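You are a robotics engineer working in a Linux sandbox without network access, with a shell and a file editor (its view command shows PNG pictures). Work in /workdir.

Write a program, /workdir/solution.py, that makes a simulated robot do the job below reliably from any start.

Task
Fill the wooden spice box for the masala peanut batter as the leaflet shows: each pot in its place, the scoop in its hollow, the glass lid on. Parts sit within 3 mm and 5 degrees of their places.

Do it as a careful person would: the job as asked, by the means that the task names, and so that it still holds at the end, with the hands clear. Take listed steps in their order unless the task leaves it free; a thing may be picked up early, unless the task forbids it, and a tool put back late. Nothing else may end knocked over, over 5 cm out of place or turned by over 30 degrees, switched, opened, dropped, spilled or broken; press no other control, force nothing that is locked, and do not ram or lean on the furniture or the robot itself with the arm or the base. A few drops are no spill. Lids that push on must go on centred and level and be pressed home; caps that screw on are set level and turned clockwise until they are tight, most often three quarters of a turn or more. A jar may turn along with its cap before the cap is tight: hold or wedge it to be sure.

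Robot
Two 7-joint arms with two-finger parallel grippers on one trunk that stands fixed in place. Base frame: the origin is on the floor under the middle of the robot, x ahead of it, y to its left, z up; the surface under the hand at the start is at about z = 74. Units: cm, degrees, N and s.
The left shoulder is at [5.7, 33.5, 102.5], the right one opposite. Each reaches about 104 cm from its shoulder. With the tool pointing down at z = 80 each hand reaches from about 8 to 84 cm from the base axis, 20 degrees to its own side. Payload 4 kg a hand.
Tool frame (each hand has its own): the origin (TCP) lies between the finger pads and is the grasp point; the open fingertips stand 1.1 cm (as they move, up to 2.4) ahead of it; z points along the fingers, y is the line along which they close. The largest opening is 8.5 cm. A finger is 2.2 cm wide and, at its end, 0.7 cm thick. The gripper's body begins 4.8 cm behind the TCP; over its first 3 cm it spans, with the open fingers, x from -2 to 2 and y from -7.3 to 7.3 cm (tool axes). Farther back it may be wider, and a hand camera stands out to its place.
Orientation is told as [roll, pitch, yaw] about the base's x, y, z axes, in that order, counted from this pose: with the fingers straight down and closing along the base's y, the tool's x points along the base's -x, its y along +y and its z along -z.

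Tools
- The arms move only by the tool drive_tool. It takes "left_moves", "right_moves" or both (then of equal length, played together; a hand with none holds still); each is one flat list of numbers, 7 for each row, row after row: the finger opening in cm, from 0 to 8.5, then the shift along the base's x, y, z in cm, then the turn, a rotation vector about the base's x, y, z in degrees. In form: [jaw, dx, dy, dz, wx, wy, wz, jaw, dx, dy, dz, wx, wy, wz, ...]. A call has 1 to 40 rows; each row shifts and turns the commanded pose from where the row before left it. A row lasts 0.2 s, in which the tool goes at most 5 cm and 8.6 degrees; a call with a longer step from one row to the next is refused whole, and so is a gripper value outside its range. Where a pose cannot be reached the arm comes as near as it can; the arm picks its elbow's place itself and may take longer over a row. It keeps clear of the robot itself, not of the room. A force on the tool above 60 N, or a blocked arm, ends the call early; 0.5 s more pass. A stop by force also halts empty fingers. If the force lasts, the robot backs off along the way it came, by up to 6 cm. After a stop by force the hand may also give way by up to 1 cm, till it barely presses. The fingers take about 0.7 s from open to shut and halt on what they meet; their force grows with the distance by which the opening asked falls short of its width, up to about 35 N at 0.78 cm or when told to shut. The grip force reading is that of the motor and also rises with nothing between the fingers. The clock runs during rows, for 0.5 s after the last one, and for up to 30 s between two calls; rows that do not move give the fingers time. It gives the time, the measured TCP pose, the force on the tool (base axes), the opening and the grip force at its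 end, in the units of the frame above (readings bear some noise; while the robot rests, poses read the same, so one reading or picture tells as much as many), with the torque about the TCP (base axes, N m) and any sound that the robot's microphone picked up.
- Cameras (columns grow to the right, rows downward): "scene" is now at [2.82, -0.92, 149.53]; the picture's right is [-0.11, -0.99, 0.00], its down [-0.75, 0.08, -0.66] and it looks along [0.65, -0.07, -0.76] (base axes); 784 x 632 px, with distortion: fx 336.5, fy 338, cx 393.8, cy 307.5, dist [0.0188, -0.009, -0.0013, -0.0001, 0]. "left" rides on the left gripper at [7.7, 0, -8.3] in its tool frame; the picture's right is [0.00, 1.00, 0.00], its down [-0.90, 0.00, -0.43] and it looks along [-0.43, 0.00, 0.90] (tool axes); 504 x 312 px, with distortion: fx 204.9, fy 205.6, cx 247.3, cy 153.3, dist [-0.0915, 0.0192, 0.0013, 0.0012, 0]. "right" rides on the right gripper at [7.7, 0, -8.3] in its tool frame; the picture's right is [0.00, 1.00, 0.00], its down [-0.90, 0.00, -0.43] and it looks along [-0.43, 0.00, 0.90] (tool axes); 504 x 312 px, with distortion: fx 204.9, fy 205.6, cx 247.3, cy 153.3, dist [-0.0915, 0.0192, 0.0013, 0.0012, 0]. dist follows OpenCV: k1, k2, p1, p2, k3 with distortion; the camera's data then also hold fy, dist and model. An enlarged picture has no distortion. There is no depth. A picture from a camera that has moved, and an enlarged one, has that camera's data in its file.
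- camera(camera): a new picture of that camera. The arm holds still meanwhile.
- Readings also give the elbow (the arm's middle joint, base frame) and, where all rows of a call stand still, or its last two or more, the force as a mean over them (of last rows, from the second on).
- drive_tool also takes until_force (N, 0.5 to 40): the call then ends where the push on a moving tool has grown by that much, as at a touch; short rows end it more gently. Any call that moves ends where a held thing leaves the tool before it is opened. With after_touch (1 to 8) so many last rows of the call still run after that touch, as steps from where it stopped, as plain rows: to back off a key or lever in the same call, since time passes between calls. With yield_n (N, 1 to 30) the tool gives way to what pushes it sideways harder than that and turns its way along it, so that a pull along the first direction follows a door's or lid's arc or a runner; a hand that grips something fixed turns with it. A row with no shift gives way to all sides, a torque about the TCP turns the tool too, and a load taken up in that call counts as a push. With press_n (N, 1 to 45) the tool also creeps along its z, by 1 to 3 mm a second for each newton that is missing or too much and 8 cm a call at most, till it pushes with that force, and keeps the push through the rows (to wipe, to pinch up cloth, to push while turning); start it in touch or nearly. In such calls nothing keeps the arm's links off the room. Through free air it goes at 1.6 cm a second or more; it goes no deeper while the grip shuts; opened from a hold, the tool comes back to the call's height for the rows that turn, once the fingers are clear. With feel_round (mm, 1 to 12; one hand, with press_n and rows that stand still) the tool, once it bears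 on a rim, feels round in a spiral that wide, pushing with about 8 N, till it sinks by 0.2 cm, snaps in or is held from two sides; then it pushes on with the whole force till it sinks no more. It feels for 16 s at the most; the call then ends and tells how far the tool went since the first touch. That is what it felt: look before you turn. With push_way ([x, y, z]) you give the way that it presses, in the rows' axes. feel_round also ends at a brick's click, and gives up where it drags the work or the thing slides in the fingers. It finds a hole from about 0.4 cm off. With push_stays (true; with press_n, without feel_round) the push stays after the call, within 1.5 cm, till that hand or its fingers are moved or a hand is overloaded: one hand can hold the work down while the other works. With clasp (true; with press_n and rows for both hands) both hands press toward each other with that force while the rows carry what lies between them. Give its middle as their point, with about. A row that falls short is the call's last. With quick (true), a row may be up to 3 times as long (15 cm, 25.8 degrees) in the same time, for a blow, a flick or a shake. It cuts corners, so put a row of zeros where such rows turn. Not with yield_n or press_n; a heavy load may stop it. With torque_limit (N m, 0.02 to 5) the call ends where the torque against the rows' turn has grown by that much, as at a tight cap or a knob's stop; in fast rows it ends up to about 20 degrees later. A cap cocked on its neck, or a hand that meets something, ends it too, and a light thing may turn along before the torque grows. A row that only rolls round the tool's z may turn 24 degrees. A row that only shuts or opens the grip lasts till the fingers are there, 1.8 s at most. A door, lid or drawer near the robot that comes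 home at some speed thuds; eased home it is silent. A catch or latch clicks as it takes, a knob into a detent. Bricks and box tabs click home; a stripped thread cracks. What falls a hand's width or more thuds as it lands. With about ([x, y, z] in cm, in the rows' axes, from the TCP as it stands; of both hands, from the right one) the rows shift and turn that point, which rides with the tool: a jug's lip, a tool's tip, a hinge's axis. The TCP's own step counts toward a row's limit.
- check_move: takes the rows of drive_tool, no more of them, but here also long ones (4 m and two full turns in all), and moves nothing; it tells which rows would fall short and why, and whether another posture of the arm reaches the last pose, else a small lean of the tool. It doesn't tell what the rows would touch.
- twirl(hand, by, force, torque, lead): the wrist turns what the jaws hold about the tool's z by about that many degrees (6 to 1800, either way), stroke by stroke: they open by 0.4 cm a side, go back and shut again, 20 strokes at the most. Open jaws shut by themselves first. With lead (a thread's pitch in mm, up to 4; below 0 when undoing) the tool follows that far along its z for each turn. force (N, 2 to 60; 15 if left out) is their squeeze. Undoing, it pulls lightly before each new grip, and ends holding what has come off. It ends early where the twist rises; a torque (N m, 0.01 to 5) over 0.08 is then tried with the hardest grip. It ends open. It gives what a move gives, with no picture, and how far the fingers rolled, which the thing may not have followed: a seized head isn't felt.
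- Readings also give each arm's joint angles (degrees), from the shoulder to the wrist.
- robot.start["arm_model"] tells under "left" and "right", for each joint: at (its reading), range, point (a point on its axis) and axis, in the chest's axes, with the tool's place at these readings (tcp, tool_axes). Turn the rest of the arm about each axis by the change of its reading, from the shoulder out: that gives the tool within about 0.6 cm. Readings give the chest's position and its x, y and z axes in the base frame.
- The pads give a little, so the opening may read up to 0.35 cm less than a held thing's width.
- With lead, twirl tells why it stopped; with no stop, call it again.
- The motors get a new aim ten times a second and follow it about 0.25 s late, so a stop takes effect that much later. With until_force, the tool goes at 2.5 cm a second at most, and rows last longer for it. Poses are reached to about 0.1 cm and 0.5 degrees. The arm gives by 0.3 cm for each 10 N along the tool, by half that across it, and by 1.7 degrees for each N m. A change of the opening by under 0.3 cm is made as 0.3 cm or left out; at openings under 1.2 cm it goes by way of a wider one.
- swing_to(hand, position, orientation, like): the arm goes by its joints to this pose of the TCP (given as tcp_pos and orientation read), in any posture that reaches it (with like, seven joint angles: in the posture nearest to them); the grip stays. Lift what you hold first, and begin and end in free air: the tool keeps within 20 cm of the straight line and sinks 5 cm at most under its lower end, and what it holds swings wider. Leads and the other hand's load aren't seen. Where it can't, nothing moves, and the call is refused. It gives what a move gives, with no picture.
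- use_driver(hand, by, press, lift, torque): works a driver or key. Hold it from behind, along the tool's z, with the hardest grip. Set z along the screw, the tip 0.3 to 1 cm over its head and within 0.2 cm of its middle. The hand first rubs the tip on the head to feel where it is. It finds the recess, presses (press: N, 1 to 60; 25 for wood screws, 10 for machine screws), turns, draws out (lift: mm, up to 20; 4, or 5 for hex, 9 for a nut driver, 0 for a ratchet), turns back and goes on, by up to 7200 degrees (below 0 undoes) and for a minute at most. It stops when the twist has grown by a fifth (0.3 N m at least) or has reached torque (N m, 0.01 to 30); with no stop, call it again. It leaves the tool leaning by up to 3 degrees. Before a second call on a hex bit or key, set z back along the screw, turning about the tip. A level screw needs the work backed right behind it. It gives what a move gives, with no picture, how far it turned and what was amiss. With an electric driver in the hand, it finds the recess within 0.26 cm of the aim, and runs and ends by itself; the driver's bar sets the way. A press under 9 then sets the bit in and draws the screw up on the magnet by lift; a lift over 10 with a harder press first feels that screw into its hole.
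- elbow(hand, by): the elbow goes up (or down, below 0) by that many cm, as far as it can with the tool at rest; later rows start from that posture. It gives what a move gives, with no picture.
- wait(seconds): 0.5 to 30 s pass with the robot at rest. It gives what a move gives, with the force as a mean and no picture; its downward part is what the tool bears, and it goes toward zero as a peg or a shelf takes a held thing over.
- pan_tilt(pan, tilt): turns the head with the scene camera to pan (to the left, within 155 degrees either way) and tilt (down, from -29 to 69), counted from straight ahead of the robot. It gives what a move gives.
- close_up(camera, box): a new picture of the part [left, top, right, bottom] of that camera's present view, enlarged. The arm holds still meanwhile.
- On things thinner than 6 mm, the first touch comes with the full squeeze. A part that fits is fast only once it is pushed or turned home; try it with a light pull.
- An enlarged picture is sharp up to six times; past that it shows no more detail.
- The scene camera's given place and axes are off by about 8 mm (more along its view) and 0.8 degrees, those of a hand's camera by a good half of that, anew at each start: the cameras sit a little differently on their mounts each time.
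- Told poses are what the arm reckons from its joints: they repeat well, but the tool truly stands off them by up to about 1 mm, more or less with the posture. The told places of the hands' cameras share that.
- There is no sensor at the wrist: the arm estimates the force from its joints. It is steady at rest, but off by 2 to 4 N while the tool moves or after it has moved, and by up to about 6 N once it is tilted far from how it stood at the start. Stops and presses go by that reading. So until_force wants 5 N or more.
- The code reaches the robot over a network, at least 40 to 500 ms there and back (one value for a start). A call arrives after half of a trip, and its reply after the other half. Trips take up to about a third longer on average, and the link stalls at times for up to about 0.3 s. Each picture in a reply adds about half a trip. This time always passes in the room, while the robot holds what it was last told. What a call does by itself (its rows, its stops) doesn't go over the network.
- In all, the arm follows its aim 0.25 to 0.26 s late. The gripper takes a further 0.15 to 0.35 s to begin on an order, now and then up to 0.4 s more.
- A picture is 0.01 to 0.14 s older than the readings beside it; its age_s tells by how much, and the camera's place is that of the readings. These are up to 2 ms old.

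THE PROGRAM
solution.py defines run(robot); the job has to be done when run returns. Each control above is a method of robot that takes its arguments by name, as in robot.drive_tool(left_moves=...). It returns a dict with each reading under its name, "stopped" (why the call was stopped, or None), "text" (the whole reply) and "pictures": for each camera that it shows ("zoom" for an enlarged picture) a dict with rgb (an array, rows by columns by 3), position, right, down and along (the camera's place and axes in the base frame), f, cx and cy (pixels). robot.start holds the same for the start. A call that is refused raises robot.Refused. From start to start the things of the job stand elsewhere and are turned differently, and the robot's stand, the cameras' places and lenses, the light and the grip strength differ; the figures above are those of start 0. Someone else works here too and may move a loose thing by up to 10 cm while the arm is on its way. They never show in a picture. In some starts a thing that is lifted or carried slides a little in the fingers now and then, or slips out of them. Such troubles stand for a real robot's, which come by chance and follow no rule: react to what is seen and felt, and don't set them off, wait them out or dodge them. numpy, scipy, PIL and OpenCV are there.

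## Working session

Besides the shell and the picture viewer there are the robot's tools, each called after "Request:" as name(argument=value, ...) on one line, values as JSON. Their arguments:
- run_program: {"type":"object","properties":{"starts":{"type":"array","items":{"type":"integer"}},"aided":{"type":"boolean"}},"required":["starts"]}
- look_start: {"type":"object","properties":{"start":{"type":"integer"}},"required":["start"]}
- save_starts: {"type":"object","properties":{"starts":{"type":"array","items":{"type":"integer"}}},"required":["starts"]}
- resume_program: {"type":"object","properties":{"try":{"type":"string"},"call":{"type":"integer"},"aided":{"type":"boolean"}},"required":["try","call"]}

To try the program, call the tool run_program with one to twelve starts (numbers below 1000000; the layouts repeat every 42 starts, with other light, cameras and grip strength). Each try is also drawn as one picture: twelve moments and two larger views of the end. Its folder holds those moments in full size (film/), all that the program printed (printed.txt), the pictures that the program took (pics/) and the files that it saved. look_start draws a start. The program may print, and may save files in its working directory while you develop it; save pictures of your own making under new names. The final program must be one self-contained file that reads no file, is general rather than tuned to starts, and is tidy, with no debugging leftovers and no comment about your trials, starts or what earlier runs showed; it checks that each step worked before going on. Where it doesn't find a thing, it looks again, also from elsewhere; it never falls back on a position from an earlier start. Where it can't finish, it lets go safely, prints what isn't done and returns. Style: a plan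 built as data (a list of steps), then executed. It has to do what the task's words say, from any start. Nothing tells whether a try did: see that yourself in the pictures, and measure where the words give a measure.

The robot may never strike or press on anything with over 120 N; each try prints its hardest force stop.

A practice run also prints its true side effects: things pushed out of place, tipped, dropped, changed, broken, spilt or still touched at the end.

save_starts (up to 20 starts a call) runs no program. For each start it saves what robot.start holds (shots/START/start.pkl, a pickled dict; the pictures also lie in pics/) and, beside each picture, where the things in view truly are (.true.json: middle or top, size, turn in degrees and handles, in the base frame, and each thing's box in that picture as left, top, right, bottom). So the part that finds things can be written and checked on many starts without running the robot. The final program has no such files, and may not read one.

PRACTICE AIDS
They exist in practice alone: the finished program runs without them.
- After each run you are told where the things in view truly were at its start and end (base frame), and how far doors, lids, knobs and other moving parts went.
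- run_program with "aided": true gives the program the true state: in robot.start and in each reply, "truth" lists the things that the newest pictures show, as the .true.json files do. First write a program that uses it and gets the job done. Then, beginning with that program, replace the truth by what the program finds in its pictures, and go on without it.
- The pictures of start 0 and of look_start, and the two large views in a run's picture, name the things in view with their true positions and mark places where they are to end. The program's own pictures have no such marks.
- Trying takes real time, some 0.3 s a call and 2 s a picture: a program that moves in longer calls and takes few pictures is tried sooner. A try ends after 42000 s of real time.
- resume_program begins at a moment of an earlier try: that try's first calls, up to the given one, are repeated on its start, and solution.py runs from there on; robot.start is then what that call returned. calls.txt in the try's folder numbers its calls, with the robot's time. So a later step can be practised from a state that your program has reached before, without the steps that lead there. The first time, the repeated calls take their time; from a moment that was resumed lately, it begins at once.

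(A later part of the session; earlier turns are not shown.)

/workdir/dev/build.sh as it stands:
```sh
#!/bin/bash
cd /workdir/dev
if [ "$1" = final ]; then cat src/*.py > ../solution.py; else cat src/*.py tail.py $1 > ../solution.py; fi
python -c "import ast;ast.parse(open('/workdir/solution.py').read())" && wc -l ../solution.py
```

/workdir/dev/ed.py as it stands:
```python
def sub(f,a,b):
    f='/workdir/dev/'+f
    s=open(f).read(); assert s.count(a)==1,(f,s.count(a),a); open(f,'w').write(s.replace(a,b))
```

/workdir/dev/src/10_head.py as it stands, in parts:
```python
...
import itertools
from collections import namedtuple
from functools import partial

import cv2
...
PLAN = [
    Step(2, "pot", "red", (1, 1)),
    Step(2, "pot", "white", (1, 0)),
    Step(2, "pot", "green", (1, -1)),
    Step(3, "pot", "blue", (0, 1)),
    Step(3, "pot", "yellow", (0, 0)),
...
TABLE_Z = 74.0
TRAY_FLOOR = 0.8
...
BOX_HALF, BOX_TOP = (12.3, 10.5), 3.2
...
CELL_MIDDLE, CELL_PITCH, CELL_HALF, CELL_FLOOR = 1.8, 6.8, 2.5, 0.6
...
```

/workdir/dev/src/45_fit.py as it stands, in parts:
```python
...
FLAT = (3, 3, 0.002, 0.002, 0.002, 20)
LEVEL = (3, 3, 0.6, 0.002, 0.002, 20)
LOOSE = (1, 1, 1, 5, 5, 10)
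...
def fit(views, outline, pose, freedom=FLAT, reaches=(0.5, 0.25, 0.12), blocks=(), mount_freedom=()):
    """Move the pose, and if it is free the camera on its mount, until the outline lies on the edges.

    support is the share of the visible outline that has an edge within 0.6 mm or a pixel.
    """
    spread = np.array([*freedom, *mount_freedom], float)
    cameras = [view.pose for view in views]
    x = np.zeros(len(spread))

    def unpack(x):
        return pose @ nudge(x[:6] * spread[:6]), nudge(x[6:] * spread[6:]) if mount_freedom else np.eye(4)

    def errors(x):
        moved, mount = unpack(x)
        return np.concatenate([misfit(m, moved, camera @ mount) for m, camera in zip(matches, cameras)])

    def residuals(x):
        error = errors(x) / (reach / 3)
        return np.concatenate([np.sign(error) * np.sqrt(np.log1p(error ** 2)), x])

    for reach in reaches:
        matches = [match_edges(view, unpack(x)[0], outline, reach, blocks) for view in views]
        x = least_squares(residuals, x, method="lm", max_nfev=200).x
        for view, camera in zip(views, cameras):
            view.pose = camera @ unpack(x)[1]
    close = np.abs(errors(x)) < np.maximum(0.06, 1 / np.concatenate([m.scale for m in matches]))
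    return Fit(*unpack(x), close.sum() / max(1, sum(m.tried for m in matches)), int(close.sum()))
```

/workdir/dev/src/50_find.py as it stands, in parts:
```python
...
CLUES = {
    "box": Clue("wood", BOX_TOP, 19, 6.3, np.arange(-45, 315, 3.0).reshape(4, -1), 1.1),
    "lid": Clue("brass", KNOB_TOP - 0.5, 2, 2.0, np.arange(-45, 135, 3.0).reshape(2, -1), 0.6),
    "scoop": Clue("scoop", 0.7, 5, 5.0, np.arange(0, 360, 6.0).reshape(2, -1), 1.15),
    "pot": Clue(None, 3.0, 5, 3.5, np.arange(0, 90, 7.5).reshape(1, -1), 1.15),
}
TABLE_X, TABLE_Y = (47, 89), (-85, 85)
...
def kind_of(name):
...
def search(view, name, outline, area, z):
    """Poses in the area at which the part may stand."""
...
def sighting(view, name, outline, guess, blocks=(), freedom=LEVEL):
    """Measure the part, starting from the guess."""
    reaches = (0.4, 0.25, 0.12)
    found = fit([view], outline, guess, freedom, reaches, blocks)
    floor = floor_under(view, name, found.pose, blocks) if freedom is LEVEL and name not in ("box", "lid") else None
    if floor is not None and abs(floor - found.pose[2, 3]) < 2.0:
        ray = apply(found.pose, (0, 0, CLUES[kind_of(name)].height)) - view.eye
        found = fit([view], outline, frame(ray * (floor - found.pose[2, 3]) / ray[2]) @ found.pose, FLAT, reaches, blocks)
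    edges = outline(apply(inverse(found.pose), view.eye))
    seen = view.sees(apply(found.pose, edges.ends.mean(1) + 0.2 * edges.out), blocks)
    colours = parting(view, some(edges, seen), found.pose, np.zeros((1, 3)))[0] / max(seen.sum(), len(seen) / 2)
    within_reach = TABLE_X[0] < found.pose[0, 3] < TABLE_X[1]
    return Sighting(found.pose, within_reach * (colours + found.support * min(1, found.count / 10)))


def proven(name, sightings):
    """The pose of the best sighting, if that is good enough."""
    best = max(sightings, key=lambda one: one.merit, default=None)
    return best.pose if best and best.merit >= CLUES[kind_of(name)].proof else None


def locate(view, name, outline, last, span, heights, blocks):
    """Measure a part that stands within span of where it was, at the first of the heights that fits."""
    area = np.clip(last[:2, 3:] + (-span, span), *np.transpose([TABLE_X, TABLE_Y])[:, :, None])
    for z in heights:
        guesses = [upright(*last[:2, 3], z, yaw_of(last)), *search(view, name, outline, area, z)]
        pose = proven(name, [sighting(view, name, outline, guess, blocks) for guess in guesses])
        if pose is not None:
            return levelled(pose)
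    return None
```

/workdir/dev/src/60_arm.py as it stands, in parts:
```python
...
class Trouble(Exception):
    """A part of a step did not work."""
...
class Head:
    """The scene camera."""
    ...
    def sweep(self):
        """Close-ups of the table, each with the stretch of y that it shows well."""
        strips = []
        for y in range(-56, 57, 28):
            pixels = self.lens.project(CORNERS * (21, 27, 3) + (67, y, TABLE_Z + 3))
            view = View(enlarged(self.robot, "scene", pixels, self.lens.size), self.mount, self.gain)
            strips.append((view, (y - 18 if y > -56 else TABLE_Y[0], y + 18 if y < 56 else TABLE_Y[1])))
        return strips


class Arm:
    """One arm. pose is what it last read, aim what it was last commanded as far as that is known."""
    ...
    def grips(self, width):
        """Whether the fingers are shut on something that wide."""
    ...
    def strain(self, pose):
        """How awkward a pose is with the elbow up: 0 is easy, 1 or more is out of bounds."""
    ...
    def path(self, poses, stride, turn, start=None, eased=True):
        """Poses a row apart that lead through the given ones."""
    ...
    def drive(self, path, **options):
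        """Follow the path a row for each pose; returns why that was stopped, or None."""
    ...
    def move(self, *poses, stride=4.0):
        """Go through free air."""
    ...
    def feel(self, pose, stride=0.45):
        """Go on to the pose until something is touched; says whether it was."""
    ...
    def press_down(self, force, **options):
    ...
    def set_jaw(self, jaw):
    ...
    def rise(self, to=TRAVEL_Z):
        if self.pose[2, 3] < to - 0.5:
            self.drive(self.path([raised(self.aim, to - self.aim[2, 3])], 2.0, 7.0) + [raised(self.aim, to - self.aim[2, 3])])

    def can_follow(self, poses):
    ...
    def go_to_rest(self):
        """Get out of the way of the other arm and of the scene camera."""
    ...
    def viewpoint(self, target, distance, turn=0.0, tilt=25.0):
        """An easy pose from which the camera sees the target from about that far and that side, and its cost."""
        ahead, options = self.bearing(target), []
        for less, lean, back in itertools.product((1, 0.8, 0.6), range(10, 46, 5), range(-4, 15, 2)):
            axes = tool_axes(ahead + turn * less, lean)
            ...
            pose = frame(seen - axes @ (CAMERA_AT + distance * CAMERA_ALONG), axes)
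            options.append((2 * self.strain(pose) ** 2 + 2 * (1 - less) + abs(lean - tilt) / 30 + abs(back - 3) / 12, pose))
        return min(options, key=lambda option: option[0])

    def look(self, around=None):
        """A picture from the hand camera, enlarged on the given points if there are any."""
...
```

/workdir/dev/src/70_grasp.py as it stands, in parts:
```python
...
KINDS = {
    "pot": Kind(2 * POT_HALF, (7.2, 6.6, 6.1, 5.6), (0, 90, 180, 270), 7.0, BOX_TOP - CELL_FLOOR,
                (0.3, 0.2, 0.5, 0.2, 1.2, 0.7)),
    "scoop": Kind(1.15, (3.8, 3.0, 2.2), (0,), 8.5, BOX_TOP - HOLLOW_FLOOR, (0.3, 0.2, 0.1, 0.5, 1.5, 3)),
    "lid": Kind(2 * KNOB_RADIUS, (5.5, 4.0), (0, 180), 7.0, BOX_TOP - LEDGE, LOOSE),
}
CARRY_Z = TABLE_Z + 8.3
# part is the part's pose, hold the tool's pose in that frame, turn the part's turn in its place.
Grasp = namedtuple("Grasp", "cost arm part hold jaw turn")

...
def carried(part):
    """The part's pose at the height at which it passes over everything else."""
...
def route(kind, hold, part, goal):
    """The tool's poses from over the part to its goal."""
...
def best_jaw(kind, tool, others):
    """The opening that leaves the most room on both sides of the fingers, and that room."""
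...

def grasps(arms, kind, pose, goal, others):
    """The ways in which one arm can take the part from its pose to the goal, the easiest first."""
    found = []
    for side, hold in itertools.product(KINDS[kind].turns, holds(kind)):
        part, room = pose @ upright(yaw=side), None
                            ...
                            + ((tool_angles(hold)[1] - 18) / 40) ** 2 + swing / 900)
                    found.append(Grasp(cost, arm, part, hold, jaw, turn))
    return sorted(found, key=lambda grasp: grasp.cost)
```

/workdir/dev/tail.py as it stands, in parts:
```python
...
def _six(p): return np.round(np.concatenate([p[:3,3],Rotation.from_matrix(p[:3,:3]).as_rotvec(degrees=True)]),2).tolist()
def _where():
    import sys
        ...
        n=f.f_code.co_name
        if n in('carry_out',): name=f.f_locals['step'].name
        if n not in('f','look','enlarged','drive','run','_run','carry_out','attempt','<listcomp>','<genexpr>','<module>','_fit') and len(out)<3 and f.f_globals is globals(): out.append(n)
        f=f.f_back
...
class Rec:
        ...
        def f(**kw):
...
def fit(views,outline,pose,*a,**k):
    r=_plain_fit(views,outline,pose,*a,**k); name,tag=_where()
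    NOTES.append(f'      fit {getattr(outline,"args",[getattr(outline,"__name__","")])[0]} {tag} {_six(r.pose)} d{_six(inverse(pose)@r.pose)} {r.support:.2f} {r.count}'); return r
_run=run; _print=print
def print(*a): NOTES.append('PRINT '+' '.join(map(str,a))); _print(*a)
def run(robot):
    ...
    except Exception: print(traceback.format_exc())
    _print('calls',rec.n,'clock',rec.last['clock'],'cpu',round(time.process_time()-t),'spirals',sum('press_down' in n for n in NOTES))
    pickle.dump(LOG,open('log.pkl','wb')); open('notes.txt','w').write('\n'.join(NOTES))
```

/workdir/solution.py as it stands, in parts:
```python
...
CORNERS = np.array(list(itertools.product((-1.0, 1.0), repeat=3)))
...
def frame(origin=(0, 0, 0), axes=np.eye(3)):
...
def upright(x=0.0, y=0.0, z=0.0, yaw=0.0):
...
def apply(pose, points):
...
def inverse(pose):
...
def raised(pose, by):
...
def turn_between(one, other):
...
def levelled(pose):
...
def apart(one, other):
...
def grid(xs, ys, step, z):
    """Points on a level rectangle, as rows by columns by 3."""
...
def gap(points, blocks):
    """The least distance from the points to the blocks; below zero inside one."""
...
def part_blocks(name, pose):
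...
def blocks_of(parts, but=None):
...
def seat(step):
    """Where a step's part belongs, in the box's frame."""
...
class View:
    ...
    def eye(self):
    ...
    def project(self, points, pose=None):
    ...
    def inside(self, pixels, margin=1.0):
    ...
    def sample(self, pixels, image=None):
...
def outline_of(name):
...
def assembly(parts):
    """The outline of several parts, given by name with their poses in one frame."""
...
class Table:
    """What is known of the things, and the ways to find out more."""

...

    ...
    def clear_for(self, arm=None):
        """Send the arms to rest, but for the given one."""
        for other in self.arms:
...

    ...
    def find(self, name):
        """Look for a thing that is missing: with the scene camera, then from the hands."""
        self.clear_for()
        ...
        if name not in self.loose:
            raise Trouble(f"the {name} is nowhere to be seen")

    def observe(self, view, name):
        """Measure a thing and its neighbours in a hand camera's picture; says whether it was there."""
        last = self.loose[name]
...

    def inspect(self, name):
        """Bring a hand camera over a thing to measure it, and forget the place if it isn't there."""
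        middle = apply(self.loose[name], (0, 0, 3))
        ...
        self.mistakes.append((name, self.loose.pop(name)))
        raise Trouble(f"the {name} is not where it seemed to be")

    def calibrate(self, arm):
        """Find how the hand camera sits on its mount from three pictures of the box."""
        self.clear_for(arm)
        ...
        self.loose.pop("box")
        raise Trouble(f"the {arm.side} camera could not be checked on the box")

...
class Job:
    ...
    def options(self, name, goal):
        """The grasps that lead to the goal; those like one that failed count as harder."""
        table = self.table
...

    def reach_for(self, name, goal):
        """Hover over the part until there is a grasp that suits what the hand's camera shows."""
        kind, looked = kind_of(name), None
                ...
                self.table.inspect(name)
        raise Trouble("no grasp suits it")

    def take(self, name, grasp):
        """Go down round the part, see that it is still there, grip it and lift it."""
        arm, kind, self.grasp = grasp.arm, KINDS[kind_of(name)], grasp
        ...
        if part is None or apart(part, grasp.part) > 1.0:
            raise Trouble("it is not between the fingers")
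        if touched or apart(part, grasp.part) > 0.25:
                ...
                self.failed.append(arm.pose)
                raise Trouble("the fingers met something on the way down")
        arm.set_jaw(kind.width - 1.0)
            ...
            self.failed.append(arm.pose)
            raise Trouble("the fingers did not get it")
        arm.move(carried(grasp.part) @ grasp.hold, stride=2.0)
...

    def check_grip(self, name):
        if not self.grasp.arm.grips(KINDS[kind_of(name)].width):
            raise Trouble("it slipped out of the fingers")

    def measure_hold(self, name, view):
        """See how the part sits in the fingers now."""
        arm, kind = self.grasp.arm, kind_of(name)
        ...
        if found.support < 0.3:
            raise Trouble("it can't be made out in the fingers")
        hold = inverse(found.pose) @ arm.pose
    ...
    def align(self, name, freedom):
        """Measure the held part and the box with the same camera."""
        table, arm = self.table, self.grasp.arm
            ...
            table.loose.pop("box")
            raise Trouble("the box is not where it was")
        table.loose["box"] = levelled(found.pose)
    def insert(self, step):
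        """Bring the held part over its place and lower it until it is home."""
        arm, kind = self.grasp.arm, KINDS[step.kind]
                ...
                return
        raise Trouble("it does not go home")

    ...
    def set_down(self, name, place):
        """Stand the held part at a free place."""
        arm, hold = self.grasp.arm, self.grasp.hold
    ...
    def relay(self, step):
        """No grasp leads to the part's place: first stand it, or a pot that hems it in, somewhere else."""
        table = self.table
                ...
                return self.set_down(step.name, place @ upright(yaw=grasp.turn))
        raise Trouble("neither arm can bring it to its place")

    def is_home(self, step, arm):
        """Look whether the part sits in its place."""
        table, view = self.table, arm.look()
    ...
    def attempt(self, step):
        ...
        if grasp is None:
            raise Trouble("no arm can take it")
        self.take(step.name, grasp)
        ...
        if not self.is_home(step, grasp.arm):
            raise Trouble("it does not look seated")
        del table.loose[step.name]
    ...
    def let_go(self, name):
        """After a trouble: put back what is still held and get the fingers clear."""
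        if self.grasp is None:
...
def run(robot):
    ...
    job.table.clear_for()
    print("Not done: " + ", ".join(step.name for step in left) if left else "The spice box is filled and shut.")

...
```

```bash
cd /workdir/dev; cp -r src src_v2; cat > e1.py <<'EOF'
from ed import sub
sub('src/10_head.py','from collections import namedtuple\n','from collections import namedtuple\nfrom copy import copy\n')
sub('src/45_fit.py','''    cameras = [view.pose for view in views]
''','''    cameras, views = [view.pose for view in views], [copy(view) for view in views]
''')
sub('src/50_find.py','np.arange(-45, 135, 3.0).reshape(2, -1), 0.6)','np.arange(-45, 135, 3.0).reshape(2, -1), 0.8)')
sub('src/50_find.py','np.arange(0, 360, 6.0).reshape(2, -1), 1.15)','np.arange(0, 360, 6.0).reshape(2, -1), 1.3)')
sub('src/50_find.py','np.arange(0, 90, 7.5).reshape(1, -1), 1.15)','np.arange(0, 90, 7.5).reshape(1, -1), 1.0)')
sub('src/50_find.py','''def proven(name, sightings):
    """The pose of the best sighting, if that is good enough."""
    best = max(sightings, key=lambda one: one.merit, default=None)
    return best.pose if best and best.merit >= CLUES[kind_of(name)].proof else None


def locate(view, name, outline, last, span, heights, blocks):
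''','''def proven(name, sightings, doubt=0.0):
    """The pose of the best sighting, if its merit proves it in spite of the doubt."""
    best = max(sightings, key=lambda one: one.merit, default=None)
    return best.pose if best and best.merit - doubt >= CLUES[kind_of(name)].proof else None


def locate(view, name, outline, last, span, heights, blocks, doubt=0.0):
''')
sub('src/50_find.py','for guess in guesses])','for guess in guesses], doubt)')
sub('src/50_find.py','''        found = fit([view], outline, frame(ray * (floor - found.pose[2, 3]) / ray[2]) @ found.pose, FLAT, reaches, blocks)
''','''        standing = frame(ray * (floor - found.pose[2, 3]) / ray[2]) @ found.pose
        found = fit([view], outline, standing, FLAT, reaches, blocks)
''')
sub('src/60_arm.py','(y - 18 if y > -56 else TABLE_Y[0], y + 18 if y < 56 else TABLE_Y[1])','(y - 16 if y > -56 else TABLE_Y[0], y + 16 if y < 56 else TABLE_Y[1])')
sub('src/60_arm.py','''            self.drive(self.path([raised(self.aim, to - self.aim[2, 3])], 2.0, 7.0) + [raised(self.aim, to - self.aim[2, 3])])
''','''            top = raised(self.aim, to - self.aim[2, 3])
            self.drive(self.path([top], 2.0, 7.0) + [top])
''')
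sub('src/60_arm.py','''            options.append((2 * self.strain(pose) ** 2 + 2 * (1 - less) + abs(lean - tilt) / 30 + abs(back - 3) / 12, pose))
''','''            cost = 2 * self.strain(pose) ** 2 + 2 * (1 - less) + abs(lean - tilt) / 30 + abs(back - 3) / 12
            options.append((cost, pose))
''')
sub('src/70_grasp.py','Grasp = namedtuple("Grasp", "cost arm part hold jaw turn")','Grasp = namedtuple("Grasp", "cost arm name part hold jaw turn")')
sub('src/70_grasp.py','''def grasps(arms, kind, pose, goal, others):''','''def grasps(arms, name, pose, goal, others):''')
sub('src/70_grasp.py','''    found = []
    for side, hold''','''    kind, found = kind_of(name), []
    for side, hold''')
sub('src/70_grasp.py','Grasp(cost, arm, part,','Grasp(cost, arm, name, part,')
EOF
python e1.py
cat > src/80_job.py <<'EOF'
# ---------------------------------------------------------------- knowing where things are

LOOSE_Z = TABLE_Z + TRAY_FLOOR / 2


class Table:
    """What is known of the things, and the ways to find out more."""

    def __init__(self, robot):
        self.head = Head(robot)
        self.arms = [Arm(robot, "left"), Arm(robot, "right")]
        self.loose = {}
        self.seated = {}
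        self.mistakes = []

    @property
    def box(self):
        return self.loose["box"]

    def blocks(self, but=None):
        seated = {name: self.box @ pose for name, pose in self.seated.items() if "box" in self.loose and but != "box"}
        return blocks_of({**self.loose, **seated}, but)

    def screens(self, name):
        """What may hide a thing from a camera."""
        return self.blocks(but=name) if name != "lid" else []

    def outline(self, name):
        return assembly({"box": np.eye(4), **self.seated}) if name == "box" else outline_of(name)

    def clear_for(self, arm=None):
        """Send the arms to rest, but for the given one."""
        for other in self.arms:
            if other is not arm:
                other.go_to_rest()

    def overview(self):
        self.clear_for()
        return self.head.sweep()

    def spot(self, name, strips):
        """Note the likeliest place of a thing in the pictures."""
        outline, z = self.outline(name), TABLE_Z if name == "box" else LOOSE_Z
        seen = [sighting(view, name, outline, guess) for view, ys in strips
                for guess in search(view, name, outline, (TABLE_X, ys), z)]
        wrong = [pose for other, pose in self.mistakes if other == name]
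        pose = proven(name, [one for one in seen if all(apart(one.pose, place) > 3 for place in wrong)], -0.4)
        if pose is not None:
            self.loose[name] = levelled(pose)

    def find(self, name):
        """Look for a thing that is missing: with the scene camera, then from the hands."""
        self.spot(name, self.overview())
        for arm, y, x in itertools.product(self.arms, (0, 28, 56), (58, 76)):
            if name in self.loose:
                return
            self.clear_for(arm)
            arm.move(arm.viewpoint(np.array([x, y * arm.sign, TABLE_Z]), 32)[1])
            self.spot(name, [(arm.look(), TABLE_Y)])
        if name not in self.loose:
            self.mistakes.clear()
            raise Trouble(f"the {name} is nowhere to be seen")

    def observe(self, view, name):
        """Measure a thing and its neighbours in a hand camera's picture; says whether it was there."""
        last = self.loose[name]
        heights = [last[2, 3], LOOSE_Z, TABLE_Z + BOX_TOP]
        pose = locate(view, name, self.outline(name), last, 14, heights, self.screens(name))
        if pose is None:
            return False
        self.loose[name] = pose
        for other, near in self.loose.items():
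            if other not in (name, "box", "lid") and apart(near, pose) < 14:
                near = locate(view, other, outline_of(other), near, 4, [near[2, 3]], self.screens(other), 0.4)
                self.loose[other] = self.loose[other] if near is None else near
        return True

    def inspect(self, name):
        """Bring a hand camera over a thing to measure it, and forget the place if it isn't there."""
        middle = apply(self.loose[name], (0, 0, 3))
        for turn in (0, 50, -50):
            (_, pose), arm = min(((arm.viewpoint(middle, 28, turn), arm) for arm in self.arms), key=lambda o: o[0][0])
            self.clear_for(arm)
            arm.jaw = 8.5
            arm.move(pose)
            if self.observe(arm.look(), name):
                return
        self.mistakes.append((name, self.loose.pop(name)))
        raise Trouble(f"the {name} is not where it seemed to be")

    def calibrate(self, arm):
        """Find how the hand camera sits on its mount from three pictures of the box."""
        self.clear_for(arm)
        views = []
        for turn, tilt in ((-55, 35), (0, 25), (55, 35)):
            arm.move(arm.viewpoint(apply(self.box, (0, 0, BOX_TOP)), 27, turn, tilt)[1])
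            views.append(arm.look())
        fits = [fit(views, box_outline, guess, (3, 3, 0.05, 0.002, 0.002, 20), (0.9, 0.6, 0.4, 0.25, 0.12),
                    mount_freedom=(0.4,) * 6)
                for guess in search(views[1], "box", box_outline, self.box[:2, 3:] + (-15, 15), TABLE_Z)]
        found = max(fits, key=lambda one: one.support, default=None)
        if found is None or found.support < 0.76:
            self.loose.pop("box")
            raise Trouble(f"the {arm.side} camera could not be checked on the box")
        arm.mount, self.loose["box"] = arm.mount @ found.mount, levelled(found.pose)

    def survey(self):
        """Make the three cameras agree on the box, then find the parts."""
        self.find("box")
        middle = (CELL_MIDDLE, 0, BOX_TOP)
        rough = apply(self.box, middle)
        for arm in self.arms:
            self.calibrate(arm)
        error = apply(self.box, middle) - rough
        if np.linalg.norm(error) < 5:
            self.head.shift(error)
        strips = self.overview()
        for step in PLAN:
            self.spot(step.name, strips)

    def free_places(self, radius):
        """Places on the table or a tray with nothing within the radius, each with its room to spare."""
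        views = [view for view, _ in self.overview()]
        taken = self.blocks() + (part_blocks("box", self.loose["lid"]) if "lid" in self.loose else [])
        places = []
        for tone, z, rim in (("table", TABLE_Z, 0.0), ("tray", TABLE_Z + TRAY_FLOOR, 1.2)):
            spots = grid((44, 90), (-60, 60), 0.5, z)
            alike = np.max([view.sample(view.project(spots), view.tone(tone)) * view.inside(view.project(spots))
                            for view in views], 0)
            bare = np.pad(cv2.medianBlur(alike, 3) > 0.3, 1).astype(np.uint8)
            room = cv2.distanceTransform(bare, cv2.DIST_L2, 5)[1:-1, 1:-1] * 0.5 - rim
            for _ in range(10):
                best = np.unravel_index(room.argmax(), room.shape)
                spare = min(room[best], gap(spots[best][None], taken)) - radius
                if spare > 0:
                    places.append((spots[best], spare))
                room[np.linalg.norm(spots - spots[best], axis=2) < 5] = 0
        return places


# ---------------------------------------------------------------- moving the parts

class Job:
    """Carries out the plan's steps. grasp is the grasp under way, failed the tool poses that did not work."""

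    def __init__(self, robot):
        self.table = Table(robot)
        self.troubles = (Trouble, robot.Refused)
        self.grasp = None
        self.failed = []

    def options(self, name, goal):
        """The grasps that lead to the goal; those like one that failed count as harder."""
        table = self.table
        found = grasps(table.arms, name, table.loose[name], goal, table.blocks(but=name))
        found = [one._replace(cost=one.cost + 0.5 * sum(
            turn_between(one.part @ one.hold, tool) < 25 for tool in self.failed)) for one in found]
        return sorted(found, key=lambda one: one.cost)

    def reach_for(self, name, goal):
        """Hover over the part until there is a grasp that suits what the hand's camera shows."""
        kind, looked = kind_of(name), None
        for _ in range(5):
            options = self.options(name, goal)[:40]
            routes = [route(kind, one.hold, one.part, goal @ upright(yaw=one.turn)) for one in options]
            at_hand = [one.arm is looked and one.cost < options[0].cost + 0.4 and apart(poses[0], looked.pose) < 4.5
                       and turn_between(poses[0], looked.pose) < 20 for one, poses in zip(options, routes)]
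            for ready, grasp, poses in sorted(zip(at_hand, options, routes), key=lambda choice: not choice[0])[:12]:
                self.table.clear_for(grasp.arm)
                if grasp.arm.can_follow(poses):
                    break
            else:
                return None
            grasp.arm.jaw = grasp.jaw
            grasp.arm.move(poses[0])
            if ready:
                return grasp
            looked = grasp.arm
            if not self.table.observe(looked.look(), name):
                self.table.inspect(name)
        raise Trouble("no grasp suits it")

    def descend(self):
        """Lower the open fingers round the part."""
        arm, tool = self.grasp.arm, self.grasp.part @ self.grasp.hold
        if arm.feel(tool) and apart(arm.pose, tool) > 0.4:
            self.failed.append(tool)
            raise Trouble("the fingers met something on the way down")

    def take(self, grasp):
        """Go down round the part, see that it is still there, grip it and lift it."""
        arm, name, self.grasp = grasp.arm, grasp.name, grasp
        self.descend()
        part = proven(name, [sighting(arm.look(), name, outline_of(name), grasp.part, self.table.screens(name))])
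        if part is None or apart(part, grasp.part) > 1.0:
            raise Trouble("it is not between the fingers")
        if apart(part, grasp.part) > 0.25:
            self.grasp = grasp = grasp._replace(part=levelled(part))
            self.descend()
        width = KINDS[kind_of(name)].width
        arm.set_jaw(width - 1.0)
        if not arm.grips(width):
            self.failed.append(arm.pose)
            raise Trouble("the fingers did not get it")
        arm.move(carried(grasp.part) @ grasp.hold, stride=2.0)
        self.check_grip()

    def check_grip(self):
        if not self.grasp.arm.grips(KINDS[kind_of(self.grasp.name)].width):
            raise Trouble("it slipped out of the fingers")

    def held_pose(self):
        return self.grasp.arm.pose @ inverse(self.grasp.hold)

    def measure_hold(self, view):
        """See how the part sits in the fingers now."""
        arm, name, guess = self.grasp.arm, self.grasp.name, self.held_pose()
        kind = kind_of(name)
        if kind != "lid":
            half = (3.4, 3.4, 2.5) if kind == "pot" else (6.5, 2.5, 1)
            view = arm.look(apply(guess, (CORNERS + (0, 0, 1)) * half))
        fits = [fit([view], outline_of(name), guess, np.multiply(KINDS[kind].play, wide), reaches)
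                for wide, reaches in ((1, (0.25, 0.12)), (2, (0.9, 0.5, 0.25, 0.12)))]
        found = fits[int(fits[1].support > fits[0].support + 0.1)]
        if found.support < 0.3:
            raise Trouble("it can't be made out in the fingers")
        hold = inverse(found.pose) @ arm.pose
        if kind == "pot":
            # The fingers centre every pot alike, so all the pots seen in this hand tell where that is.
            arm.side_offsets.append(hold[1, 3])
            hold[1, 3] = np.median(arm.side_offsets)
        self.grasp = self.grasp._replace(hold=hold)

    def align(self, freedom):
        """Measure the held part and the box with the same camera."""
        table = self.table
        self.check_grip()
        view = self.grasp.arm.look()
        self.measure_hold(view)
        held = part_blocks(self.grasp.name, self.held_pose())
        found = fit([view], table.outline("box"), table.box, freedom, (0.4, 0.25, 0.12), held)
        if found.support * found.count < 6:
            table.loose.pop("box")
            raise Trouble("the box is not where it was")
        table.loose["box"] = levelled(found.pose)

    def insert(self, step):
        """Bring the held part over its place and lower it until it is home."""
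        arm, kind = self.grasp.arm, KINDS[step.kind]
        place = seat(step) @ upright(yaw=self.grasp.turn)

        def tool(height):
            return raised(self.table.box @ place @ self.grasp.hold, height)

        def short():
            return arm.pose[2, 3] - tool(0)[2, 3]

        high, low = CARRY_Z - (self.table.box @ place)[2, 3], kind.depth + 0.7
        for _ in range(3):
            arm.move(tool(high), stride=3.0)
            self.align((1, 1, 0.1, 0.1, 0.1, 3))
            arm.move(tool(high))
            if arm.feel(tool(low)) and short() > low + 0.5:
                continue
            self.align((0.1, 0.1, 0.1, 0.1, 0.1, 0.5))
            arm.move(tool(low))
            arm.feel(tool(-0.6), stride=0.3)
            self.check_grip()
            if step.kind != "scoop" and short() > 0.4:
                arm.press_down(8)
            if step.kind != "scoop" and short() > 0.4:
                arm.press_down(14, feel_round=4)
            if short() < 0.4:
                return
        raise Trouble("it does not go home")

    def release(self):
        arm, kind = self.grasp.arm, KINDS[kind_of(self.grasp.name)]
        arm.set_jaw(kind.width + 0.7)
        arm.rise(arm.pose[2, 3] + kind.hover)
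        self.grasp = None

    def set_down(self, place):
        """Stand the held part at a free place."""
        arm, hold = self.grasp.arm, self.grasp.hold
        arm.rise((carried(self.held_pose()) @ hold)[2, 3])
        arm.move(carried(place) @ hold, stride=3.0)
        arm.feel(raised(place @ hold, -0.8))
        self.table.loose[self.grasp.name] = levelled(self.held_pose())
        self.release()

    def relay(self, step):
        """No grasp leads to the part's place: first stand it, or a pot that hems it in, somewhere else."""
        table = self.table
        part = table.loose[step.name]
        if (grasps(table.arms, step.name, part, part, [])
                and not grasps(table.arms, step.name, part, part, table.blocks(but=step.name))):
            pots = [other for other in PLAN if other.kind == "pot" and other is not step and other.name in table.loose]
            step = min(pots, key=lambda other: apart(table.loose[other.name], part), default=step)
        radius, yaws = {"pot": (3.9, (0, 45)), "scoop": (5.9, range(0, 360, 45)), "lid": (17, (0,))}[step.kind]
        others, choices = table.blocks(but=step.name), []
        for (spot, spare), yaw in itertools.product(table.free_places(radius), yaws):
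            place = upright(*spot, yaw)
            onward = grasps(table.arms, step.name, place, table.box @ seat(step), others)
            there = onward and grasps(table.arms, step.name, table.loose[step.name], place, others)
            if there:
                put = place @ upright(yaw=there[0].turn) @ there[0].hold
                room = min(best_jaw(step.kind, put, others)[0], spare)
                choices.append((there[0].cost + onward[0].cost + 3 * max(0, 1 - room), place))
        for _, place in sorted(choices, key=lambda choice: choice[0])[:3]:
            grasp = self.reach_for(step.name, place)
            if grasp:
                self.take(grasp)
                self.set_down(place @ upright(yaw=grasp.turn))
                return
        raise Trouble("neither arm can bring it to its place")

    def is_home(self, step, arm):
        """Look whether the part sits in its place."""
        table, view, name = self.table, arm.look(), step.name
        found = fit([view], table.outline("box"), table.box, (0.3, 0.3, 0.1, 0.1, 0.1, 1), (0.4, 0.25, 0.12),
                    part_blocks(name, table.box @ seat(step)))
        place = (levelled(found.pose) if found.support * found.count >= 6 else table.box) @ seat(step)
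        table.loose[name] = place
        freedom, shift = {"pot": (LEVEL, 0.7), "scoop": (FLAT, 0.24), "lid": (LOOSE, 0.4)}[step.kind]
        pose = proven(name, [sighting(view, name, outline_of(name), place, table.screens(name), freedom)], -0.3)
        return pose is not None and apart(pose, place) < shift and turn_between(pose, place) < 4

    def attempt(self, step):
        """Take the part, put it into its place and check it."""
        table = self.table
        self.let_go()
        if "box" not in table.loose:
            table.find("box")
            table.inspect("box")
        if step.name not in table.loose:
            table.find(step.name)
        grasp = self.reach_for(step.name, table.box @ seat(step))
        if grasp is None:
            table.inspect(step.name)
            if not self.options(step.name, table.box @ seat(step)):
                self.relay(step)
            grasp = self.reach_for(step.name, table.box @ seat(step))
        if grasp is None:
            raise Trouble("no arm can take it")
        self.take(grasp)
        self.insert(step)
        self.release()
        grasp.arm.set_jaw(8.5)
        if not self.is_home(step, grasp.arm):
            raise Trouble("it does not look seated")
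        del table.loose[step.name]
        table.seated[step.name] = seat(step)

    def let_go(self):
        """After a trouble: put back what is still held and get the fingers clear."""
        if self.grasp is None:
            return
        arm, kind = self.grasp.arm, KINDS[kind_of(self.grasp.name)]
        if arm.grips(kind.width):
            self.set_down(self.grasp.part)
            return
        arm.set_jaw(max(arm.jaw, min(self.grasp.jaw, kind.width + 0.7)))
        arm.rise()
        self.grasp = None

    def persist(self, label, action, times):
        """Try something until it has worked; says whether it has."""
        self.failed = []
        for _ in range(times):
            try:
                action()
                return True
            except self.troubles as trouble:
                print(f"{label}: {trouble}")
        return False


def run(robot):
    job, left = Job(robot), list(PLAN)
    if job.persist("survey", job.table.survey, 3):
        while left and job.persist(left[0].name, partial(job.attempt, left[0]), 7):
            left.pop(0)
    job.persist("letting go", job.let_go, 3)
    job.persist("drawing back", job.table.clear_for, 3)
    print("Not done: " + ", ".join(step.name for step in left) if left else "The spice box is filled and shut.")
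EOF
python - <<'EOF'
from ed import sub
sub('tail.py',"if n in('carry_out',): name=f.f_locals['step'].name","if n in('persist',): name=f.f_locals['label']")
sub('tail.py',"'carry_out','attempt'","'persist','attempt','<lambda>'")
sub('tail.py','''_run=run; _print=print''','''_plain_sighting=sighting
def sighting(view,name,*a,**k):
    r=_plain_sighting(view,name,*a,**k)
    NOTES.append(f'      merit {name} {r.merit:.2f} {_six(r.pose)}'); return r
_run=run; _print=print''')
sub('tail.py','''    NOTES.append(f'      fit {''','''    if not tag.startswith('sighting'): NOTES.append(f'      fit {''')
sub('tail.py',"sum('press_down' in n for n in NOTES))","sum('since the first touch' in n for n in NOTES),'presses',sum('press_down' in n for n in NOTES))")
sub('lib.py',"POTS=[","NAMES=['box']+[s.name for s in PLAN]\nPOTS=[")
EOF
./build.sh; python -m pyflakes ../solution.py 2>&1 | head
```

```text
1389 ../solution.py
python3.13: No module named pyflakes
```

Request:
run_program(starts=[44,52], aided=true)

```text
start 44: the program ran to its end; ended at 16 s after 7 calls; force stops 0; side effects: none; picture: runs/010_start44/film.png
truly, at the start (base frame, cm): wooden spice box middle [72.1, -18.5, 75.6], turned -89.0 degrees; red chilli pot middle [63.9, 7.3, 77.3], turned -174.0 degrees; white salt pot middle [54.9, -19.3, 76.5], turned -84.0 degrees; green mint pot middle [57.6, -43.6, 77.3], turned 42.0 degrees; blue cumin pot middle [60.1, 20.9, 77.3], turned -177.0 degrees; yellow turmeric pot middle [57.4, -54.5, 77.3], turned -95.0 degrees; black pepper pot middle [71.7, 37.2, 76.5], turned 42.0 degrees; pink rock salt pot middle [54.9, -27.3, 76.5], turned 97.0 degrees; purple carom pot middle [78.3, 21.1, 77.3], turned -60.0 degrees; orange chaat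 pot middle [72.7, 11.0, 77.3], turned -92.0 degrees; wooden scoop middle [58.1, 2.9, 75.6], turned -90.0 degrees; glass lid middle [74.0, -46.5, 78.0], turned -2.0 degrees; lid tray middle [69.6, -46.4, 74.7], turned -92.0 degrees; spice tray middle [69.7, 11.0, 74.7], turned -90.0 degrees
truly, at the end (base frame, cm): wooden spice box middle [72.1, -18.5, 75.6], turned -89.0 degrees; red chilli pot middle [63.9, 7.3, 77.3], turned -174.0 degrees; white salt pot middle [54.9, -19.3, 76.5], turned -84.0 degrees; green mint pot middle [57.6, -43.6, 77.3], turned 42.0 degrees; blue cumin pot middle [60.1, 20.9, 77.3], turned -177.0 degrees; yellow turmeric pot middle [57.4, -54.5, 77.3], turned -95.0 degrees; black pepper pot middle [71.7, 37.2, 76.5], turned 42.0 degrees; pink rock salt pot middle [54.9, -27.3, 76.5], turned 97.0 degrees; purple carom pot middle [78.3, 21.1, 77.3], turned -60.0 degrees; orange chaat pot middle [72.7, 11.0, 77.3], turned -92.0 degrees; wooden scoop middle [58.1, 2.9, 75.6], turned -90.0 degrees; glass lid middle [74.0, -46.5, 78.0], turned -2.0 degrees; lid tray middle [69.6, -46.4, 74.7], turned -92.0 degrees
Traceback (most recent call last):
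  File "solution.py", line 1386, in run
    try: _run(rec)
         ~~~~^^^^^
  File "solution.py", line 1324, in run
    if job.persist("survey", job.table.survey, 3):
       ~~~~~~~~~~~^^^^^^^^^^^^^^^^^^^^^^^^^^^^^^^
  File "solution.py", line 1315, in persist
    action()
    ~~~~~~^^
  File "solution.py", line 1052, in survey
    self.find("box")
    ~~~~~~~~~^^^^^^^
  File "solution.py", line 996, in find
    self.spot(name, self.overview())
    ~~~~~~~~~^^^^^^^^^^^^^^^^^^^^^^^
  File "solution.py", line 987, in spot
    seen = [sighting(view, name, outline, guess) for view, ys in strips
            ~~~~~~~~^^^^^^^^^^^^^^^^^^^^^^^^^^^^
  File "solution.py", line 1377, in sighting
    r=_plain_sighting(view,name,*a,**k)
  File "solution.py", line 645, in sighting
    edges = outline(apply(inverse(found.pose), view.eye))
                                  ^^^^^^^^^^
AttributeError: 'NoneType' object has no attribute 'pose'

calls 7 clock 15.6 cpu 1 spirals 0 presses 0

start 52: the program ran to its end; ended at 16 s after 7 calls; force stops 0; side effects: none; picture: runs/010_start52/film.png
truly, at the start (base frame, cm): wooden spice box middle [73.1, -9.7, 75.6], turned -89.0 degrees; red chilli pot middle [58.7, 32.3, 77.3], turned 12.0 degrees; white salt pot middle [74.9, 13.6, 77.3], turned 36.0 degrees; green mint pot middle [57.9, -28.2, 77.3], turned -91.0 degrees; blue cumin pot middle [69.5, 29.9, 77.3], turned 82.0 degrees; yellow turmeric pot middle [55.7, -10.9, 76.5], turned 95.0 degrees; black pepper pot middle [64.0, 13.2, 77.3], turned 173.0 degrees; pink rock salt pot middle [58.9, -40.3, 77.3], turned -79.0 degrees; purple carom pot middle [79.2, 27.5, 77.3], turned 21.0 degrees; orange chaat pot middle [70.5, 23.5, 77.3], turned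 -97.0 degrees; wooden scoop middle [53.0, 1.5, 74.8], turned -72.0 degrees; glass lid middle [74.0, -37.1, 78.0], turned -2.0 degrees; spice tray middle [67.5, 23.8, 74.7], turned -94.0 degrees
truly, at the end (base frame, cm): wooden spice box middle [73.1, -9.7, 75.6], turned -89.0 degrees; red chilli pot middle [58.7, 32.3, 77.3], turned 12.0 degrees; white salt pot middle [74.9, 13.6, 77.3], turned 36.0 degrees; green mint pot middle [57.9, -28.2, 77.3], turned -91.0 degrees; blue cumin pot middle [69.5, 29.9, 77.3], turned 82.0 degrees; yellow turmeric pot middle [55.7, -10.9, 76.5], turned 95.0 degrees; black pepper pot middle [64.0, 13.2, 77.3], turned 173.0 degrees; pink rock salt pot middle [58.9, -40.3, 77.3], turned -79.0 degrees; purple carom pot middle [79.2, 27.5, 77.3], turned 21.0 degrees; orange chaat pot middle [70.5, 23.5, 77.3], turned -97.0 degrees; wooden scoop middle [53.0, 1.5, 74.8], turned -72.0 degrees; glass lid middle [74.0, -37.1, 78.0], turned -2.0 degrees; lid tray middle [69.6, -37.0, 74.7], turned -92.0 degrees
Traceback (most recent call last):
  File "solution.py", line 1386, in run
    try: _run(rec)
         ~~~~^^^^^
  File "solution.py", line 1324, in run
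    if job.persist("survey", job.table.survey, 3):
       ~~~~~~~~~~~^^^^^^^^^^^^^^^^^^^^^^^^^^^^^^^
  File "solution.py", line 1315, in persist
    action()
    ~~~~~~^^
  File "solution.py", line 1052, in survey
    self.find("box")
    ~~~~~~~~~^^^^^^^
  File "solution.py", line 996, in find
    self.spot(name, self.overview())
    ~~~~~~~~~^^^^^^^^^^^^^^^^^^^^^^^
  File "solution.py", line 987, in spot
    seen = [sighting(view, name, outline, guess) for view, ys in strips
            ~~~~~~~~^^^^^^^^^^^^^^^^^^^^^^^^^^^^
  File "solution.py", line 1377, in sighting
    r=_plain_sighting(view,name,*a,**k)
  File "solution.py", line 645, in sighting
    edges = outline(apply(inverse(found.pose), view.eye))
                                  ^^^^^^^^^^
AttributeError: 'NoneType' object has no attribute 'pose'

calls 7 clock 15.6 cpu 1 spirals 0 presses 0
```

```bash
cd /workdir/dev; python - <<'EOF'
from ed import sub
sub('tail.py',"{r.support:.2f} {r.count}'); return r","{r.support:.2f} {r.count}')\n    return r")
EOF
./build.sh; wc -l src/*
```

```text
1390 ../solution.py
   51 src/10_head.py
  154 src/20_geom.py
   55 src/25_colour.py
   68 src/30_view.py
  125 src/40_models.py
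   96 src/45_fit.py
  119 src/50_find.py
  201 src/60_arm.py
   74 src/70_grasp.py
  386 src/80_job.py
 1329 total
```

Request:
run_program(starts=[44,52], aided=true)

```text
start 44: the program ran to its end; ended at 488 s after 308 calls; force stops 0; side effects: none; picture: runs/011_start44/film.png
truly, at the start (base frame, cm): wooden spice box middle [72.1, -18.5, 75.6], turned -89.0 degrees; red chilli pot middle [63.9, 7.3, 77.3], turned -174.0 degrees; white salt pot middle [54.9, -19.3, 76.5], turned -84.0 degrees; green mint pot middle [57.6, -43.6, 77.3], turned 42.0 degrees; blue cumin pot middle [60.1, 20.9, 77.3], turned -177.0 degrees; yellow turmeric pot middle [57.4, -54.5, 77.3], turned -95.0 degrees; black pepper pot middle [71.7, 37.2, 76.5], turned 42.0 degrees; pink rock salt pot middle [54.9, -27.3, 76.5], turned 97.0 degrees; purple carom pot middle [78.3, 21.1, 77.3], turned -60.0 degrees; orange chaat pot middle [72.7, 11.0, 77.3], turned -92.0 degrees; wooden scoop middle [58.1, 2.9, 75.6], turned -90.0 degrees; glass lid middle [74.0, -46.5, 78.0], turned -2.0 degrees; lid tray middle [69.6, -46.4, 74.7], turned -92.0 degrees; spice tray middle [69.7, 11.0, 74.7], turned -90.0 degrees
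truly, at the end (base frame, cm): wooden spice box middle [72.1, -18.5, 75.6], turned -89.0 degrees; red chilli pot middle [80.6, -11.5, 77.1], turned -179.0 degrees; white salt pot middle [80.8, -18.3, 77.1], turned -179.0 degrees; green mint pot middle [80.9, -25.0, 77.1], turned 1.0 degrees; blue cumin pot middle [73.8, -11.7, 77.1], turned -179.0 degrees; yellow turmeric pot middle [74.0, -18.4, 77.1], turned -89.0 degrees; black pepper pot middle [74.1, -25.2, 77.1], turned 1.0 degrees; pink rock salt pot middle [67.0, -11.8, 77.1], turned 91.0 degrees; purple carom pot middle [67.1, -18.6, 77.1], turned -89.0 degrees; orange chaat pot middle [67.3, -25.4, 77.1], turned 2.0 degrees; wooden scoop middle [62.6, -18.7, 77.4], turned -89.0 degrees; glass lid middle [72.2, -18.5, 79.2], turned -89.0 degrees; lid tray middle [69.6, -46.4, 74.7], turned -92.0 degrees
The spice box is filled and shut.
calls 308 clock 488.2 cpu 40 spirals 1 presses 4

start 52: the program ran to its end; ended at 446 s after 277 calls; force stops 0; side effects: none; picture: runs/011_start52/film.png
truly, at the start (base frame, cm): wooden spice box middle [73.1, -9.7, 75.6], turned -89.0 degrees; red chilli pot middle [58.7, 32.3, 77.3], turned 12.0 degrees; white salt pot middle [74.9, 13.6, 77.3], turned 36.0 degrees; green mint pot middle [57.9, -28.2, 77.3], turned -91.0 degrees; blue cumin pot middle [69.5, 29.9, 77.3], turned 82.0 degrees; yellow turmeric pot middle [55.7, -10.9, 76.5], turned 95.0 degrees; black pepper pot middle [64.0, 13.2, 77.3], turned 173.0 degrees; pink rock salt pot middle [58.9, -40.3, 77.3], turned -79.0 degrees; purple carom pot middle [79.2, 27.5, 77.3], turned 21.0 degrees; orange chaat pot middle [70.5, 23.5, 77.3], turned -97.0 degrees; wooden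 scoop middle [53.0, 1.5, 74.8], turned -72.0 degrees; glass lid middle [74.0, -37.1, 78.0], turned -2.0 degrees; spice tray middle [67.5, 23.8, 74.7], turned -94.0 degrees
truly, at the end (base frame, cm): wooden spice box middle [73.1, -9.7, 75.6], turned -89.0 degrees; red chilli pot middle [81.6, -2.7, 77.1], turned 1.0 degrees; white salt pot middle [81.7, -9.5, 77.1], turned 1.0 degrees; green mint pot middle [81.7, -16.3, 77.1], turned -179.0 degrees; blue cumin pot middle [74.8, -2.9, 77.1], turned 1.0 degrees; yellow turmeric pot middle [75.0, -9.6, 77.1], turned 1.0 degrees; black pepper pot middle [75.1, -16.5, 77.1], turned -179.0 degrees; pink rock salt pot middle [68.0, -2.9, 77.1], turned -89.0 degrees; purple carom pot middle [68.0, -9.8, 77.1], turned 1.0 degrees; orange chaat pot middle [68.2, -16.5, 77.1], turned -179.0 degrees; wooden scoop middle [63.6, -9.8, 77.4], turned -89.0 degrees; glass lid middle [73.1, -9.6, 79.2], turned -89.0 degrees; lid tray middle [69.6, -37.0, 74.7], turned -92.0 degrees
The spice box is filled and shut.
calls 277 clock 446.2 cpu 33 spirals 0 presses 0
```

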